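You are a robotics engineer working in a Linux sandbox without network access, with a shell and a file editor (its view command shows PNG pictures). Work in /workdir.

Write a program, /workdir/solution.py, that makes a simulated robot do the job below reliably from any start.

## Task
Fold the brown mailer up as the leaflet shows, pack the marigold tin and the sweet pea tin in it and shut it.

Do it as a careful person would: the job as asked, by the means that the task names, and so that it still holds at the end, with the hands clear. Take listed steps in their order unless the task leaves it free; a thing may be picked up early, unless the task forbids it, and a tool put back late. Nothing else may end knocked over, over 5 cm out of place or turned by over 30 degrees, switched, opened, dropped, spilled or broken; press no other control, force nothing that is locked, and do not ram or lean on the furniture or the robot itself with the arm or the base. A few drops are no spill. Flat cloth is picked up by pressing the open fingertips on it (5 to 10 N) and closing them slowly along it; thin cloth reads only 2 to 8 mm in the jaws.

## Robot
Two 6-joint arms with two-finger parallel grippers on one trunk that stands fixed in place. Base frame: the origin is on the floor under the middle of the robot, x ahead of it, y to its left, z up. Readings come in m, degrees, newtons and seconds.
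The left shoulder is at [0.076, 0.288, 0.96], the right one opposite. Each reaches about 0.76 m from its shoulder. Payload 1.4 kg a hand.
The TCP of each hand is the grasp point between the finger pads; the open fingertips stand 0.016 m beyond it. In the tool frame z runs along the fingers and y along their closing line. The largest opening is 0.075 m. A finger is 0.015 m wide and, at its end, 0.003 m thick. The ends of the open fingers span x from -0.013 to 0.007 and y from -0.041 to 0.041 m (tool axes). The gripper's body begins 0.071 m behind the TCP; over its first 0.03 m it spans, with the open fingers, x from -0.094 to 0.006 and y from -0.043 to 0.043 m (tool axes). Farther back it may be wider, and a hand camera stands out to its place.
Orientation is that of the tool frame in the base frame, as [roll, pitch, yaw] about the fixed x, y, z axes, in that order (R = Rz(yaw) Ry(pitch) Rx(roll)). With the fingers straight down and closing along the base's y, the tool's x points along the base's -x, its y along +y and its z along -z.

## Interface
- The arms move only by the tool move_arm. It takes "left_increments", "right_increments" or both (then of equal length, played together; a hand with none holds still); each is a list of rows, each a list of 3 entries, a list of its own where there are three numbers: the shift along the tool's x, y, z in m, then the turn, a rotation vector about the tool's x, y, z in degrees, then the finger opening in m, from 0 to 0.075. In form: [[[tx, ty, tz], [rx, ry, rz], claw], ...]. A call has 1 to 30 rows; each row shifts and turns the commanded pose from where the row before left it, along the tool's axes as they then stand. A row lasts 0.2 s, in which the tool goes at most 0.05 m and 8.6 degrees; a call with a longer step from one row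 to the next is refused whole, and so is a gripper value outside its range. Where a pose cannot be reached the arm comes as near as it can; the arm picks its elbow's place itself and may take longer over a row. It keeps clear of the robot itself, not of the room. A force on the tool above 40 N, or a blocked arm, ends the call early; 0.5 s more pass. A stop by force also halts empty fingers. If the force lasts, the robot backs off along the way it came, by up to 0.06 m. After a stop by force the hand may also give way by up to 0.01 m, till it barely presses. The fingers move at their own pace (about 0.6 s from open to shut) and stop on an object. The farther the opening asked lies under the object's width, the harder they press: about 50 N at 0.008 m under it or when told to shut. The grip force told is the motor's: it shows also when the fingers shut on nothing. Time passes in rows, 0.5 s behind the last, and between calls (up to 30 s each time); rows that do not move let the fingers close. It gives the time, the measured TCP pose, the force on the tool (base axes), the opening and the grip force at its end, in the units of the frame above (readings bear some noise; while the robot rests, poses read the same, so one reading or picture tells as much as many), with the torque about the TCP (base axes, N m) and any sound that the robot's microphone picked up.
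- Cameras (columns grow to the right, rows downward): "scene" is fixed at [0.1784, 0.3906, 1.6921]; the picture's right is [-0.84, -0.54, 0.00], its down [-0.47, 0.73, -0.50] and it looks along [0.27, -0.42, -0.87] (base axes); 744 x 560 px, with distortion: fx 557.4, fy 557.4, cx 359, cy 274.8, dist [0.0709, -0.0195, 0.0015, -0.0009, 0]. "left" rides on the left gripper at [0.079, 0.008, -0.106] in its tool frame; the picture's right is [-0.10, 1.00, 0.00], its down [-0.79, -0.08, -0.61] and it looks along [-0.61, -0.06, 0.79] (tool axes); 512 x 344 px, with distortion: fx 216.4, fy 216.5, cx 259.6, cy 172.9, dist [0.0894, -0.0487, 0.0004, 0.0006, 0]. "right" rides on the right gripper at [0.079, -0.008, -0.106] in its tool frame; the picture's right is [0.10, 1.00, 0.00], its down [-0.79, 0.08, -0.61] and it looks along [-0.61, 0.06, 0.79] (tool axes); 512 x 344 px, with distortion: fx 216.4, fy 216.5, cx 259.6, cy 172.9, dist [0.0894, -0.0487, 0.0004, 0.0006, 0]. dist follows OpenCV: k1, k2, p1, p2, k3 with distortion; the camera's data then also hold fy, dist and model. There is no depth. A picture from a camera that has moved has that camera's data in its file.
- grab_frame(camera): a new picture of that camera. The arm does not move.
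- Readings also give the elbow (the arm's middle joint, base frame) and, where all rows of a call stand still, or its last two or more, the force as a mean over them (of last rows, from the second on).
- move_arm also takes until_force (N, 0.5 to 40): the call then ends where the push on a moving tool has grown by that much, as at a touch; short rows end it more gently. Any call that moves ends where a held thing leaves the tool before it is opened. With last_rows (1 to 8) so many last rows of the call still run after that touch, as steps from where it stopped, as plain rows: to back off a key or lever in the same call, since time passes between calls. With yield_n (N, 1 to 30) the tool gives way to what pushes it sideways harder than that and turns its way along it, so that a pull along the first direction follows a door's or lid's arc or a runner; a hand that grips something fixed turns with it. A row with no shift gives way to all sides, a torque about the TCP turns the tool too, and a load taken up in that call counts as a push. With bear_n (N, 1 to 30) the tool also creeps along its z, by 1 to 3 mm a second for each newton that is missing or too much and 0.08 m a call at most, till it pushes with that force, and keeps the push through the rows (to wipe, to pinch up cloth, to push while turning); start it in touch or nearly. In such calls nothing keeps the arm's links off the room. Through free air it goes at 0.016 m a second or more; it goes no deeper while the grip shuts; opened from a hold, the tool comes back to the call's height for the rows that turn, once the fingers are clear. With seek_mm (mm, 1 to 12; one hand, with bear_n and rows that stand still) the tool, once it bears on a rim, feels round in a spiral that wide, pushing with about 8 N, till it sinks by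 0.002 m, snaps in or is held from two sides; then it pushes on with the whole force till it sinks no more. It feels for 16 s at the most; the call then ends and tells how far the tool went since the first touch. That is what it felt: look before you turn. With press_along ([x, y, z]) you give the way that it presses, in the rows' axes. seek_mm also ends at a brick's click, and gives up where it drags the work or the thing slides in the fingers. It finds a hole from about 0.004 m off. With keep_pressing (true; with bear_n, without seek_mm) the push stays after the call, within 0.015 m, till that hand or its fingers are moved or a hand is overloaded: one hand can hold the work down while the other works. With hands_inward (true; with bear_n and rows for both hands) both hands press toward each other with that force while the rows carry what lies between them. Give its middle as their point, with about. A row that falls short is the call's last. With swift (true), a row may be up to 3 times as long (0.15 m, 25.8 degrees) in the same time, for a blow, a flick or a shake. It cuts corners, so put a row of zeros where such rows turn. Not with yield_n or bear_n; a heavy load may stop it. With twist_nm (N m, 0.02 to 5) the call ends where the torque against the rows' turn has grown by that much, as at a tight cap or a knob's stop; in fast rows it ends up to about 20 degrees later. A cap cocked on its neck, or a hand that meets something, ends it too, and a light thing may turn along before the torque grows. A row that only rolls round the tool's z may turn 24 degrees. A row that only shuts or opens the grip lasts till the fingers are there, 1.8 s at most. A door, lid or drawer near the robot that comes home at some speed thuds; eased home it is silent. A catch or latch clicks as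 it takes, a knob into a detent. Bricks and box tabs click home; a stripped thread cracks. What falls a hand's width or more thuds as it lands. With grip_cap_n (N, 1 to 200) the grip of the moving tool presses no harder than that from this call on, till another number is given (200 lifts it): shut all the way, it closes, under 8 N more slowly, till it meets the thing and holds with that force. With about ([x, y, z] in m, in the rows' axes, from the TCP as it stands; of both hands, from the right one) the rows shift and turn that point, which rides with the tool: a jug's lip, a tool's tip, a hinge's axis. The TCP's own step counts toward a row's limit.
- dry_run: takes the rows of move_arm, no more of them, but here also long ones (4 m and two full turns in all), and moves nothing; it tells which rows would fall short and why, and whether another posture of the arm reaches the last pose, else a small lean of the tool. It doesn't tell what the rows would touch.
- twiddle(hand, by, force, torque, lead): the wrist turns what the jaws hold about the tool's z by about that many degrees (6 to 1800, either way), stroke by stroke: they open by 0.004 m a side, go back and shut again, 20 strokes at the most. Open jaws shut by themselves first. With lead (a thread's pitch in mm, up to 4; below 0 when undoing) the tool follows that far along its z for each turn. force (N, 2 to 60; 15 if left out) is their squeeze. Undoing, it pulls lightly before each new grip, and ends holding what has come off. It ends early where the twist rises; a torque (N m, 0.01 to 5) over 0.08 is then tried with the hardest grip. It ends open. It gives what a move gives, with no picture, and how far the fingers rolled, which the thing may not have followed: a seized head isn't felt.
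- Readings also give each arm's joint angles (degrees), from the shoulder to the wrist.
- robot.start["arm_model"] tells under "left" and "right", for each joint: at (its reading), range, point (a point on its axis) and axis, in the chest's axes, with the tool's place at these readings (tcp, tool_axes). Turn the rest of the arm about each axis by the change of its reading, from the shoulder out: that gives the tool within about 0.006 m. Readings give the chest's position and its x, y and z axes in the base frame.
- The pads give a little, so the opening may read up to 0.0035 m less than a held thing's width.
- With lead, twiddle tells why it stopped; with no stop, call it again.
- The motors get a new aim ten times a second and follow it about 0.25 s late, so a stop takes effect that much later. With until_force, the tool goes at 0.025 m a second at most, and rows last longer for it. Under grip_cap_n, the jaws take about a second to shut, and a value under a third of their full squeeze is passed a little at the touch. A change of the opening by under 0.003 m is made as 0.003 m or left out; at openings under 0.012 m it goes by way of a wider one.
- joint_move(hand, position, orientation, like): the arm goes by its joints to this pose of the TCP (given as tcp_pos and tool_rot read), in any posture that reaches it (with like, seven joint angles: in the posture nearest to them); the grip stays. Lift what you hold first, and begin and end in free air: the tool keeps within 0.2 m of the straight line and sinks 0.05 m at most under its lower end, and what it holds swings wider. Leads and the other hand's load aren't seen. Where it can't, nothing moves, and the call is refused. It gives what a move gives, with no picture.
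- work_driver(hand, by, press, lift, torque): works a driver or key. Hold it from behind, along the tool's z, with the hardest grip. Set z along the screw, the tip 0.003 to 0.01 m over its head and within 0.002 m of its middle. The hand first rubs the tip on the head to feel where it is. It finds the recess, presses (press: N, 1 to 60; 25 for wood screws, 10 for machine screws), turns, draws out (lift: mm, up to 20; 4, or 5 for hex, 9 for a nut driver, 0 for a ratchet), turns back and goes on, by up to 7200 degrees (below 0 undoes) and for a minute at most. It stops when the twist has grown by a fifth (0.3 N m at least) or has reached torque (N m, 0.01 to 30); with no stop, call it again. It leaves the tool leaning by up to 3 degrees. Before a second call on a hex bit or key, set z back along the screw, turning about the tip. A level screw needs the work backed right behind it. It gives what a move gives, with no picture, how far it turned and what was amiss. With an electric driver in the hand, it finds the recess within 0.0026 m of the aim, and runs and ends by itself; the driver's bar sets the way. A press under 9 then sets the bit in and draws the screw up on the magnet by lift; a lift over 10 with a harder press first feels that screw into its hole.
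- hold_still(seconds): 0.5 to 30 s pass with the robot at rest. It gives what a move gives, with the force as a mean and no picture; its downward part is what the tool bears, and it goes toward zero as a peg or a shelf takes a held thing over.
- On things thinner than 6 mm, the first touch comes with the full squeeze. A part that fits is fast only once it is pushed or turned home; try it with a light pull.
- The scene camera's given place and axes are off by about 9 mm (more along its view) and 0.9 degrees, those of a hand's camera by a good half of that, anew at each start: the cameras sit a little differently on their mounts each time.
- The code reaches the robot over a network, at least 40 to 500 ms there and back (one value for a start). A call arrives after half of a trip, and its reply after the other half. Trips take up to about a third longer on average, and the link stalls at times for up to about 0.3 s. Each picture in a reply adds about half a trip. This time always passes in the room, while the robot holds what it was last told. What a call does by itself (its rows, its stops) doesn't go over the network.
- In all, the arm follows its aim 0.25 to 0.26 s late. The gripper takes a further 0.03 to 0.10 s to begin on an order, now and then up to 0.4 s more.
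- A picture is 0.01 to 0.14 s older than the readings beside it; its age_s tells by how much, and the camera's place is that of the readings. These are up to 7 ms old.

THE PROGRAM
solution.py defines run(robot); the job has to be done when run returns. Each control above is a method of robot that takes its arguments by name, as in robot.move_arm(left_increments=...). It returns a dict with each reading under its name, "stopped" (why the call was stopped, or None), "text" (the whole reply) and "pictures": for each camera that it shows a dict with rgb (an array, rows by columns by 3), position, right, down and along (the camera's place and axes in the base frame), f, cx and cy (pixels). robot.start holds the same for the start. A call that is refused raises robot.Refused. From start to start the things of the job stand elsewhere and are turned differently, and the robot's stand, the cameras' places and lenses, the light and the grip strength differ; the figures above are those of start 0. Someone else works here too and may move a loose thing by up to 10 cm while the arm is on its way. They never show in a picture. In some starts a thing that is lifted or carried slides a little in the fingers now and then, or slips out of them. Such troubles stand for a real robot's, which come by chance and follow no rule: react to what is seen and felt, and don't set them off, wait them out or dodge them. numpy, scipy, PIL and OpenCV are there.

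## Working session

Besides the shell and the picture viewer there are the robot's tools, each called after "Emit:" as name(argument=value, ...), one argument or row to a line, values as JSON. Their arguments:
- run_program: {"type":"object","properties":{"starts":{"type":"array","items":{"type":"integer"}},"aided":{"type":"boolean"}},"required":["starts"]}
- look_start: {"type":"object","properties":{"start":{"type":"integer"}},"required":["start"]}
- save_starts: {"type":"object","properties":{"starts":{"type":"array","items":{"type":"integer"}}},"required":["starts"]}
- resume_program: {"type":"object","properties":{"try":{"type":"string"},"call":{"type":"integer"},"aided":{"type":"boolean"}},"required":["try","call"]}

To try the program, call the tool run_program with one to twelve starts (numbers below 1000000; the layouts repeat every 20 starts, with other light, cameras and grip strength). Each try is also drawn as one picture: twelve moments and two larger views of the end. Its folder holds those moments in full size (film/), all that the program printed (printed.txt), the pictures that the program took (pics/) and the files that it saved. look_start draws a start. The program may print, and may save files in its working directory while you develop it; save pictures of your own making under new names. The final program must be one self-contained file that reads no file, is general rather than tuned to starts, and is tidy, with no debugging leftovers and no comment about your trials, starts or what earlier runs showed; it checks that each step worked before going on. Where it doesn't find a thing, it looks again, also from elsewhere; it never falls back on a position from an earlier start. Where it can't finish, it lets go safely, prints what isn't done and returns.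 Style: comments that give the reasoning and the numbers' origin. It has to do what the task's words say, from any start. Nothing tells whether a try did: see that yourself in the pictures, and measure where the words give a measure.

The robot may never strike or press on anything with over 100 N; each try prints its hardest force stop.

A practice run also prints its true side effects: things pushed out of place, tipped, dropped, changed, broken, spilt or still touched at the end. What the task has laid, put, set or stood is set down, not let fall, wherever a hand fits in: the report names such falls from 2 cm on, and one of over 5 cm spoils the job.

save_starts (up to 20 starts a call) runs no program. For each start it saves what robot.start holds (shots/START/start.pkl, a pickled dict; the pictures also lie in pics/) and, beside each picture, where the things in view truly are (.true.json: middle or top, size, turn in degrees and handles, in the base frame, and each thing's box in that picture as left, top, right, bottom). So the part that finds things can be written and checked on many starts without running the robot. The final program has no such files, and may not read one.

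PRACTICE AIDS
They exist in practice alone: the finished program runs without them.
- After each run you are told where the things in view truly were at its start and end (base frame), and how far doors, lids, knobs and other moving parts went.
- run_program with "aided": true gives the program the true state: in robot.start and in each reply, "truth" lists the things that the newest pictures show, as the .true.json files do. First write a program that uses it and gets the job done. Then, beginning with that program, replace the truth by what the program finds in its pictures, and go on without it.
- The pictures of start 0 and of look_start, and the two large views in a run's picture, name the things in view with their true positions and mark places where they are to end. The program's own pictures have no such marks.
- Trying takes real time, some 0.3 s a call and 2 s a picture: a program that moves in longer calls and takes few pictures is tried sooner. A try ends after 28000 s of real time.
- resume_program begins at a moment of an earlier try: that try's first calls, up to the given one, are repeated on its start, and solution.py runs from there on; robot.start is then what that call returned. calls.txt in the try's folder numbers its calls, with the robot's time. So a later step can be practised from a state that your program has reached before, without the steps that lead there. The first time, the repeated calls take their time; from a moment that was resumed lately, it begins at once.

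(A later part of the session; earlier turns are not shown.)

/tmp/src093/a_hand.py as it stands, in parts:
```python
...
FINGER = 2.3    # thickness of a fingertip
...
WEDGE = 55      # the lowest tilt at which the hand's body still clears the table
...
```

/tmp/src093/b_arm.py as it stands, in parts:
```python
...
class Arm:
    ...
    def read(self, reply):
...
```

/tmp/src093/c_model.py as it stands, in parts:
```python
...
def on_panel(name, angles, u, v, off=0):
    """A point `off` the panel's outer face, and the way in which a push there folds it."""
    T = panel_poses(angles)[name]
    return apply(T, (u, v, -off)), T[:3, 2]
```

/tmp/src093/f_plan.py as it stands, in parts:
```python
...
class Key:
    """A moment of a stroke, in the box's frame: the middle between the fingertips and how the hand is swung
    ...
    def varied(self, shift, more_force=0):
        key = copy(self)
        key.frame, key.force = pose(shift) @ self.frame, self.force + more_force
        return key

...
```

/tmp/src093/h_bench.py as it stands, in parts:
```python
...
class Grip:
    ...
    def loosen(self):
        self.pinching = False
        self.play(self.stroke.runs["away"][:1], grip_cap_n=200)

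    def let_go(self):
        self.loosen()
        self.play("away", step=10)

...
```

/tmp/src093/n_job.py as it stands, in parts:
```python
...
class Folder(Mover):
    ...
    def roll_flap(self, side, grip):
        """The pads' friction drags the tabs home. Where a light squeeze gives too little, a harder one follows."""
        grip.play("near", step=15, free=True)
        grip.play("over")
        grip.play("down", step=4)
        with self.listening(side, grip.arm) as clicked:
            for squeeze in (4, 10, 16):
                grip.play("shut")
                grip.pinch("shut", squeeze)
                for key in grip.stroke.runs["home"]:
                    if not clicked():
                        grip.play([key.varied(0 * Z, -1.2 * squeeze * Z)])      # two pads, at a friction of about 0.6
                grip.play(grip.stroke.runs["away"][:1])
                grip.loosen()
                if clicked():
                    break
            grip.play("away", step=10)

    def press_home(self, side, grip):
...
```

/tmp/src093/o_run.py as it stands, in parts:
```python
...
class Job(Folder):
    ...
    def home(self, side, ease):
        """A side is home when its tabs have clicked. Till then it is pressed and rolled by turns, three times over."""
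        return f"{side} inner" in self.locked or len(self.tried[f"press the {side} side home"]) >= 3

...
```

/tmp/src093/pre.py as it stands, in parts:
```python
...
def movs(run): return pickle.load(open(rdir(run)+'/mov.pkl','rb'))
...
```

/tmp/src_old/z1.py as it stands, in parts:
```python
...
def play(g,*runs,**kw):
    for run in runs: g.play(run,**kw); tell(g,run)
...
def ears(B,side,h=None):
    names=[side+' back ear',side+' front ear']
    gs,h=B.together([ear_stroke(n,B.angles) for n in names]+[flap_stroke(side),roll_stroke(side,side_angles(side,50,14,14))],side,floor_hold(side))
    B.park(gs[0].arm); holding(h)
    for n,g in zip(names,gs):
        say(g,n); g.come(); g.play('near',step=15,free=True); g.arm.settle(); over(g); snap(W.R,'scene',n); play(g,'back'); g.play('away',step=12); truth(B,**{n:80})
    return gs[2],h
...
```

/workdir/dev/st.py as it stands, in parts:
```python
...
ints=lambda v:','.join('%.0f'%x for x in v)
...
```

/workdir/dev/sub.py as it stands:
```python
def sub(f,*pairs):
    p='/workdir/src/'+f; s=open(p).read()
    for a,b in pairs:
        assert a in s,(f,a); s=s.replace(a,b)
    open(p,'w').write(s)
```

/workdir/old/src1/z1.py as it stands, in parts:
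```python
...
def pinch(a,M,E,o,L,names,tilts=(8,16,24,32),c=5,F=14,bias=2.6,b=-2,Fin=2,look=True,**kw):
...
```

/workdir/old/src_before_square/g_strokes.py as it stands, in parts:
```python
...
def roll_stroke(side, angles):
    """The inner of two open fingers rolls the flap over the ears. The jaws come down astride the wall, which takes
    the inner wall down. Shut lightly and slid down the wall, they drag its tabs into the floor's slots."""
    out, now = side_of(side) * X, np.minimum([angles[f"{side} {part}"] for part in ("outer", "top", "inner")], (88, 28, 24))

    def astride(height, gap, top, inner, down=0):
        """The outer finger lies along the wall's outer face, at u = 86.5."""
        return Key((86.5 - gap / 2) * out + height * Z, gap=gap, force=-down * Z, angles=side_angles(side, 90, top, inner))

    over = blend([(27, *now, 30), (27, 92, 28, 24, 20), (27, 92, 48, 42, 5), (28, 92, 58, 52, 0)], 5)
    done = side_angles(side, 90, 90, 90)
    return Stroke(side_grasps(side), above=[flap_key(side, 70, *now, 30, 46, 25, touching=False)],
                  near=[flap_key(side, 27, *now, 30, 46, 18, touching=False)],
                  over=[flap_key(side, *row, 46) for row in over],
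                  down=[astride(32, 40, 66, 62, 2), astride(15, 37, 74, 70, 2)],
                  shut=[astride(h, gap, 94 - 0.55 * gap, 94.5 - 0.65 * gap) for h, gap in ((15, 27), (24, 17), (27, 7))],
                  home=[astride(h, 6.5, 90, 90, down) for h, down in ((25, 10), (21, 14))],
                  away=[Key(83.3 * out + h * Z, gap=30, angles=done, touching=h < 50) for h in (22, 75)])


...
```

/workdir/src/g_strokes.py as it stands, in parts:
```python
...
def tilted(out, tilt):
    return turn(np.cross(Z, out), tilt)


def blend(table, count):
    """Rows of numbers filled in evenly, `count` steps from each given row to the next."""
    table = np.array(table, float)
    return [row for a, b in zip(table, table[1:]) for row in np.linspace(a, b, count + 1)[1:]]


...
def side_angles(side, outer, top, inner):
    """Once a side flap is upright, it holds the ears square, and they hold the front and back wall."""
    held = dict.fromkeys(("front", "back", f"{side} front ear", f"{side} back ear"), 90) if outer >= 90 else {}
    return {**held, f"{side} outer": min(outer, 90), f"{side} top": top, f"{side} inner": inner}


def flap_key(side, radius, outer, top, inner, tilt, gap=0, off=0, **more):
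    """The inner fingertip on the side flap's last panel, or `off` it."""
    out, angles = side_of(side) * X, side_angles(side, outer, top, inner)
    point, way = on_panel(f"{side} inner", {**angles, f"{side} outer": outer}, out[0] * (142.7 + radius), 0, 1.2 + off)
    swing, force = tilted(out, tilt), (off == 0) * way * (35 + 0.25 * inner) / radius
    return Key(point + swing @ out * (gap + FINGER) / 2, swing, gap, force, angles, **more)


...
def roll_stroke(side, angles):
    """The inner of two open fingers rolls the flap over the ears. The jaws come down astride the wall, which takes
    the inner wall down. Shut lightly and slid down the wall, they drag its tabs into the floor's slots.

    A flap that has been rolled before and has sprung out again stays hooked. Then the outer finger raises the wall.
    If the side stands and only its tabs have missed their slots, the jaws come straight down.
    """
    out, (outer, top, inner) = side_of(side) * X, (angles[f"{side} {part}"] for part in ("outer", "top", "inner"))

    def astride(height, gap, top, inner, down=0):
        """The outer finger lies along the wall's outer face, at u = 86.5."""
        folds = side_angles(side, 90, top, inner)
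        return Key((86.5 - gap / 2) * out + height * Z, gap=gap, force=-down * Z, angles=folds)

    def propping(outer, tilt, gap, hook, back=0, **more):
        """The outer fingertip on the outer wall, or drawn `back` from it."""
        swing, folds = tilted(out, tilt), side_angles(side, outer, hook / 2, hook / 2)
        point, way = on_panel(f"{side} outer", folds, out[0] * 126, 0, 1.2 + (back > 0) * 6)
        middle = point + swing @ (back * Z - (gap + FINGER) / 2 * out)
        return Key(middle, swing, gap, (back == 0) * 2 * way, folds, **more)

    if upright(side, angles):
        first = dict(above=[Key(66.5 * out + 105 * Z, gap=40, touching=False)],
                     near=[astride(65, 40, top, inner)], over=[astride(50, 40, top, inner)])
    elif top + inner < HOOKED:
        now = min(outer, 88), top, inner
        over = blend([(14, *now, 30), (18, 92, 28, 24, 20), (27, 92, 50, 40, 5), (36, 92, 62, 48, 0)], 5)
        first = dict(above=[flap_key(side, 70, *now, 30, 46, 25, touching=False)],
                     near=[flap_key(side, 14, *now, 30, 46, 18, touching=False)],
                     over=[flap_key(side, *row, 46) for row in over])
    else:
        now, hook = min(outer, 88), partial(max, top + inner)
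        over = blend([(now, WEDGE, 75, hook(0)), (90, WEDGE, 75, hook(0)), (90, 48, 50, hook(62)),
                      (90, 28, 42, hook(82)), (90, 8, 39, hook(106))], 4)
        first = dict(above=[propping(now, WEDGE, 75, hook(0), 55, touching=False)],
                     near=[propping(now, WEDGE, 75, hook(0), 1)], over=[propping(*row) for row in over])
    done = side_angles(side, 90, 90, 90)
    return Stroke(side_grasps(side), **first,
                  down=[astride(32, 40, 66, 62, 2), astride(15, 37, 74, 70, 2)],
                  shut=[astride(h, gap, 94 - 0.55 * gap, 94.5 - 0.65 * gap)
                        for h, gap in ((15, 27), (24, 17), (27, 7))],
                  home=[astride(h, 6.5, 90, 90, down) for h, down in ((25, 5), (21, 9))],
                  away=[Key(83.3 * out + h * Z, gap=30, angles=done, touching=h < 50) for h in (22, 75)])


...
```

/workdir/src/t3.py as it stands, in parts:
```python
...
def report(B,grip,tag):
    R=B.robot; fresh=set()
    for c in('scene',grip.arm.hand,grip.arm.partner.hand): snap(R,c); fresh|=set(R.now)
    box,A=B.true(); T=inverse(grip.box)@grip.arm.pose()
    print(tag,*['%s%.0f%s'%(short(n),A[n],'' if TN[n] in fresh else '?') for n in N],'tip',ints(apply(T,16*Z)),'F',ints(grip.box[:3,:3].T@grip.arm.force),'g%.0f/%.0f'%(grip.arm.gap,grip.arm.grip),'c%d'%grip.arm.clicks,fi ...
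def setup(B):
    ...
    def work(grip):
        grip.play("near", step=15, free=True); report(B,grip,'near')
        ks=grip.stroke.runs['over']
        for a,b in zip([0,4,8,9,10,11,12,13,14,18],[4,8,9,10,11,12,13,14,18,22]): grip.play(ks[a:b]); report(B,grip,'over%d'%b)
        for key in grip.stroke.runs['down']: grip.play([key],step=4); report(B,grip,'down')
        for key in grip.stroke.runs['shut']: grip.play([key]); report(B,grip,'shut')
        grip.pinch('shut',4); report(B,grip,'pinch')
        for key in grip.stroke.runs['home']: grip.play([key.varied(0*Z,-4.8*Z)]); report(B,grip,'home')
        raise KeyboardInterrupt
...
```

```bash
cd /workdir; python3 - <<'E'
exec(open('/workdir/dev/sub.py').read())
sub('g_strokes.py',
('''        over = blend([(14, *now, 30), (18, 92, 28, 24, 20), (27, 92, 50, 40, 5), (36, 92, 62, 48, 0)], 5)''',
'''        over = blend([(27, *now, 30), (27, 92, 28, 24, 20), (27, 92, 48, 42, 5), (28, 92, 58, 52, 0)], 5)'''),
('''near=[flap_key(side, 14, *now''','''near=[flap_key(side, 27, *now'''),
('''    def propping(outer, tilt, gap, hook, back=0, **more):
        """The outer fingertip on the outer wall, or drawn `back` from it."""
        swing, folds = tilted(out, tilt), side_angles(side, outer, hook / 2, hook / 2)
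        point, way = on_panel(f"{side} outer", folds, out[0] * 126, 0, 1.2 + (back > 0) * 6)
        middle = point + swing @ (back * Z - (gap + FINGER) / 2 * out)
        return Key(middle, swing, gap, (back == 0) * 2 * way, folds, **more)
''','''    def propping(outer, tilt, gap, hook, height=40, down=0, back=0, **more):
        """The outer fingertip so high up the outer wall, or drawn `back` from it."""
        swing, folds = tilted(out, tilt), side_angles(side, outer, hook / 2, hook / 2)
        point, way = on_panel(f"{side} outer", folds, out[0] * (85.7 + height), 0, 1.2 + (back > 0) * 6)
        middle = point + swing @ (back * Z - (gap + FINGER) / 2 * out)
        return Key(middle, swing, gap, (back == 0) * 3 * way - down * Z, folds, **more)
'''),
('''        over = blend([(now, WEDGE, 75, hook(0)), (90, WEDGE, 75, hook(0)), (90, 48, 50, hook(62)),
                      (90, 28, 42, hook(82)), (90, 8, 39, hook(106))], 4)
        first = dict(above=[propping(now, WEDGE, 75, hook(0), 55, touching=False)],
                     near=[propping(now, WEDGE, 75, hook(0), 1)], over=[propping(*row) for row in over])''',
'''        over = blend([(now, WEDGE, 75, hook(0), 40, 0), (90, WEDGE, 75, hook(0), 40, 0), (90, 62, 31, hook(80), 36, 0),
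                      (90, 62, 31, 120, 20, 0), (90, 62, 31, 120, 20, 22), (90, 62, 31, 120, 26, 0),
                      (90, 30, 34, 120, 40, 0), (90, 8, 39, 120, 40, 0)], 3)
        first = dict(above=[propping(now, WEDGE, 75, hook(0), back=55, touching=False)],
                     near=[propping(now, WEDGE, 75, hook(0), back=1)], over=[propping(*row) for row in over])'''))
sub('t3.py',("""        for a,b in zip([0,4,8,9,10,11,12,13,14,18],[4,8,9,10,11,12,13,14,18,22]): grip.play(ks[a:b]); report(B,grip,'over%d'%b)""",
"""        for a in range(0,len(ks),3): grip.play(ks[a:a+3]); report(B,grip,'over%d'%a)"""))
E
python3 ck.py 091_start117 604; ./mk.sh y_ck.py z1.py t3.py
```

```text
/workdir/runs/091_start117
```

Emit:
resume_program(
  try="091_start117",
  call=604,
  aided=true,
)

```text
start 117: the program ran to its end; ended at 1647 s after 72 calls; force stops 0; side effects: wj mailer is still touched; wj mailer left side is still touched; wj mailer left inner is still touched; picture: runs/095_start117/film.png
truly, at the start (base frame, m): brown mailer middle [0.356, 0.076, 0.741], turned -77.0 degrees; marigold tin middle [0.4, -0.254, 0.764], turned -82.0 degrees; brown mailer inside top [0.36, 0.076, 0.742], turned -77.0 degrees; sweet pea tin middle [0.49, -0.235, 0.764], turned -74.0 degrees; brown mailer front wall middle [0.279, 0.058, 0.741], turned to 0.0 degrees (shut 90.0, open 0.0); brown mailer right inner wall middle [0.394, -0.088, 0.741], turned to 0.0 degrees (shut 90.0, open 0.0); brown mailer left front ear middle [0.256, 0.162, 0.741], turned to -0.0 degrees (shut 90.0, open 0.0); brown mailer left outer wall middle [0.331, 0.185, 0.741], turned to -0.0 degrees (shut 90.0, open 0.0); seed tin board middle [0.445, -0.244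, 0.745], turned -78.0 degrees; brown mailer right wall top middle [0.388, -0.061, 0.741], turned to 0.0 degrees (shut 90.0, open 0.0); brown mailer back wall middle [0.434, 0.094, 0.741], turned to -0.0 degrees (shut 90.0, open 0.0); brown mailer left wall top middle [0.324, 0.212, 0.741], turned to 0.0 degrees (shut 90.0, open 0.0); brown mailer right front ear middle [0.304, -0.046, 0.741], turned to -0.0 degrees (shut 90.0, open 0.0); brown mailer left back ear middle [0.408, 0.197, 0.741], turned to 0.0 degrees (shut 90.0, open 0.0); brown mailer right outer wall middle [0.381, -0.034, 0.741], turned to -0.0 degrees (shut 90.0, open 0.0); brown mailer left inner wall middle [0.318, 0.239, 0.741], turned to 0.0 degrees (shut 90.0, open 0.0)
truly, at the end (base frame, m): brown mailer middle [0.362, 0.103, 0.741], turned -100.0 degrees; marigold tin middle [0.4, -0.254, 0.764], turned -82.0 degrees; brown mailer left front ear middle [0.346, 0.191, 0.766], turned to 89.5 degrees (shut 90.0, open 0.0); brown mailer left inner wall middle [0.376, 0.184, 0.768], turned to 96.1 degrees (shut 90.0, open 0.0); brown mailer left outer wall middle [0.377, 0.188, 0.767], turned to 89.5 degrees (shut 90.0, open 0.0); brown mailer left wall top middle [0.376, 0.186, 0.793], turned to 84.3 degrees (shut 90.0, open 0.0); brown mailer right front ear middle [0.317, 0.024, 0.766], turned to 83.6 degrees (shut 90.0, open 0.0); brown mailer right back ear middle [0.379, 0.014, 0.766], turned to 84.4 degrees (shut 90.0, open 0.0); brown mailer front wall middle [0.309, 0.113, 0.767], turned to 88.0 degrees (shut 90.0, open 0.0); brown mailer right outer wall middle [0.343, -0.007, 0.741], turned to 0.5 degrees (shut 90.0, open 0.0); brown mailer back wall middle [0.416, 0.094, 0.767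], turned to 87.7 degrees (shut 90.0, open 0.0); brown mailer right wall top middle [0.339, -0.035, 0.741], turned to 0.6 degrees (shut 90.0, open 0.0); brown mailer left lid wing middle [0.436, 0.189, 0.847], turned to -0.0 degrees (shut 90.0, open 0.0); brown mailer right inner wall middle [0.334, -0.062, 0.747], turned to 10.2 degrees (shut 90.0, open 0.0); brown mailer right lid wing middle [0.403, -0.002, 0.847], turned to 0.1 degrees (shut 90.0, open 0.0); brown mailer lid middle [0.42, 0.094, 0.845], turned to -0.4 degrees (shut 90.0, open 0.0)
truly, parts that move: brown mailer front wall turns from 90 (shut) to 0 (open) degrees: 0 at the start, 0 to 88.3 on the way, 88 at the end; brown mailer right inner wall turns from 90 (shut) to 0 (open) degrees: 0 at the start, 0 to 10.2 on the way, 10.2 at the end; brown mailer left front ear turns from 90 (shut) to 0 (open) degrees: -0 at the start, -0 to 90.1 on the way, 89.5 at the end; brown mailer left outer wall turns from 90 (shut) to 0 (open) degrees: -0 at the start, -0 to 90.5 on the way, 89.5 at the end; brown mailer right wall top turns from 90 (shut) to 0 (open) degrees: 0 at the start, 0 to 0.6 on the way, 0.6 at the end; brown mailer back wall turns from 90 (shut) to 0 (open) degrees: -0 at the start, -0 to 88.4 on the way, 87.7 at the end; brown mailer left wall top turns from 90 (shut) to 0 (open) degrees: 0 at the start, 0 to 100.4 on the way, 84.3 at the end; brown mailer right front ear turns from 90 (shut) to 0 (open) degrees: -0 at the start, -0 to 83.7 on the way, 83.6 at the end
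near lo52 lt32 li72 f88 b88 lfe88 lbe88 l-0? tip -97,-10,62 F -2,0,2 g75/0 c0
over0 lo90 lt32 li72 f88 b88 lfe90 lbe90 l-0 tip -68,-12,73 F -4,-1,-4 g75/1 c0
over3 lo90 lt32 li72 f88 b88 lfe90 lbe90? l-0 tip -81,-8,55 F 1,-2,2 g31/0 c0
over6 lo90 lt36 li80 f88 b88 lfe90 lbe90? l-0? tip -81,-7,41 F 0,-2,3 g31/1 c0
over9 lo89 lt100 li57 f88 b88 lfe89 lbe90? l-0? tip -82,-8,31 F 1,-0,21 g33/12 c0
over12 lo90 lt56 li62 f88 b88 lfe90 lbe90? l-0? tip -80,-12,41 F -2,2,-3 g31/0 c0
over15 lo90 lt56 li62 f88 b88 lfe90 lbe90? l-0 tip -70,-17,49 F -2,3,-5 g34/0 c0
over18 lo90 lt56 li62 f88 b88 lfe90 lbe90? l-0 tip -63,-16,45 F -2,-4,-1 g40/1 c0
down lo85 lt57 li74 f88 b88 lfe89 lbe90? l-0 tip -68,-10,35 F -2,-1,2 g40/0 c0
down lo87 lt62 li87 f88 b88 lfe89 lbe90? l-0 tip -71,-16,15 F 1,1,1 g37/0 c0
shut lo88 lt64 li92 f88 b88 lfe89 lbe90? l-0 tip -72,-15,15 F -0,5,-3 g27/0 c0
shut lo90 lt67 li94 f88 b88 lfe90 lbe90? l-0? tip -77,-10,27 F -0,0,-2 g17/0 c0
shut lo90 lt72 li108 f88 b88 lfe90 lbe90? l-0? tip -82,-12,28 F 1,6,-5 g6/23 c0
pinch lo90 lt72 li108 f88 b88 lfe90 lbe90? l-0? tip -82,-12,28 F 0,2,0 g6/7 c0
home lo90 lt81 li100 f88 b88 lfe90 lbe90? l-0? tip -82,-13,25 F 1,1,8 g6/6 c0
home lo90 lt84 li96 f88 b88 lfe90 lbe90? l-0 tip -83,-17,17 F 0,3,6 g6/5 c0
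halted 676 calls, cpu 3 again: {'plif': 2, 'rlfi': 2} help 0
```

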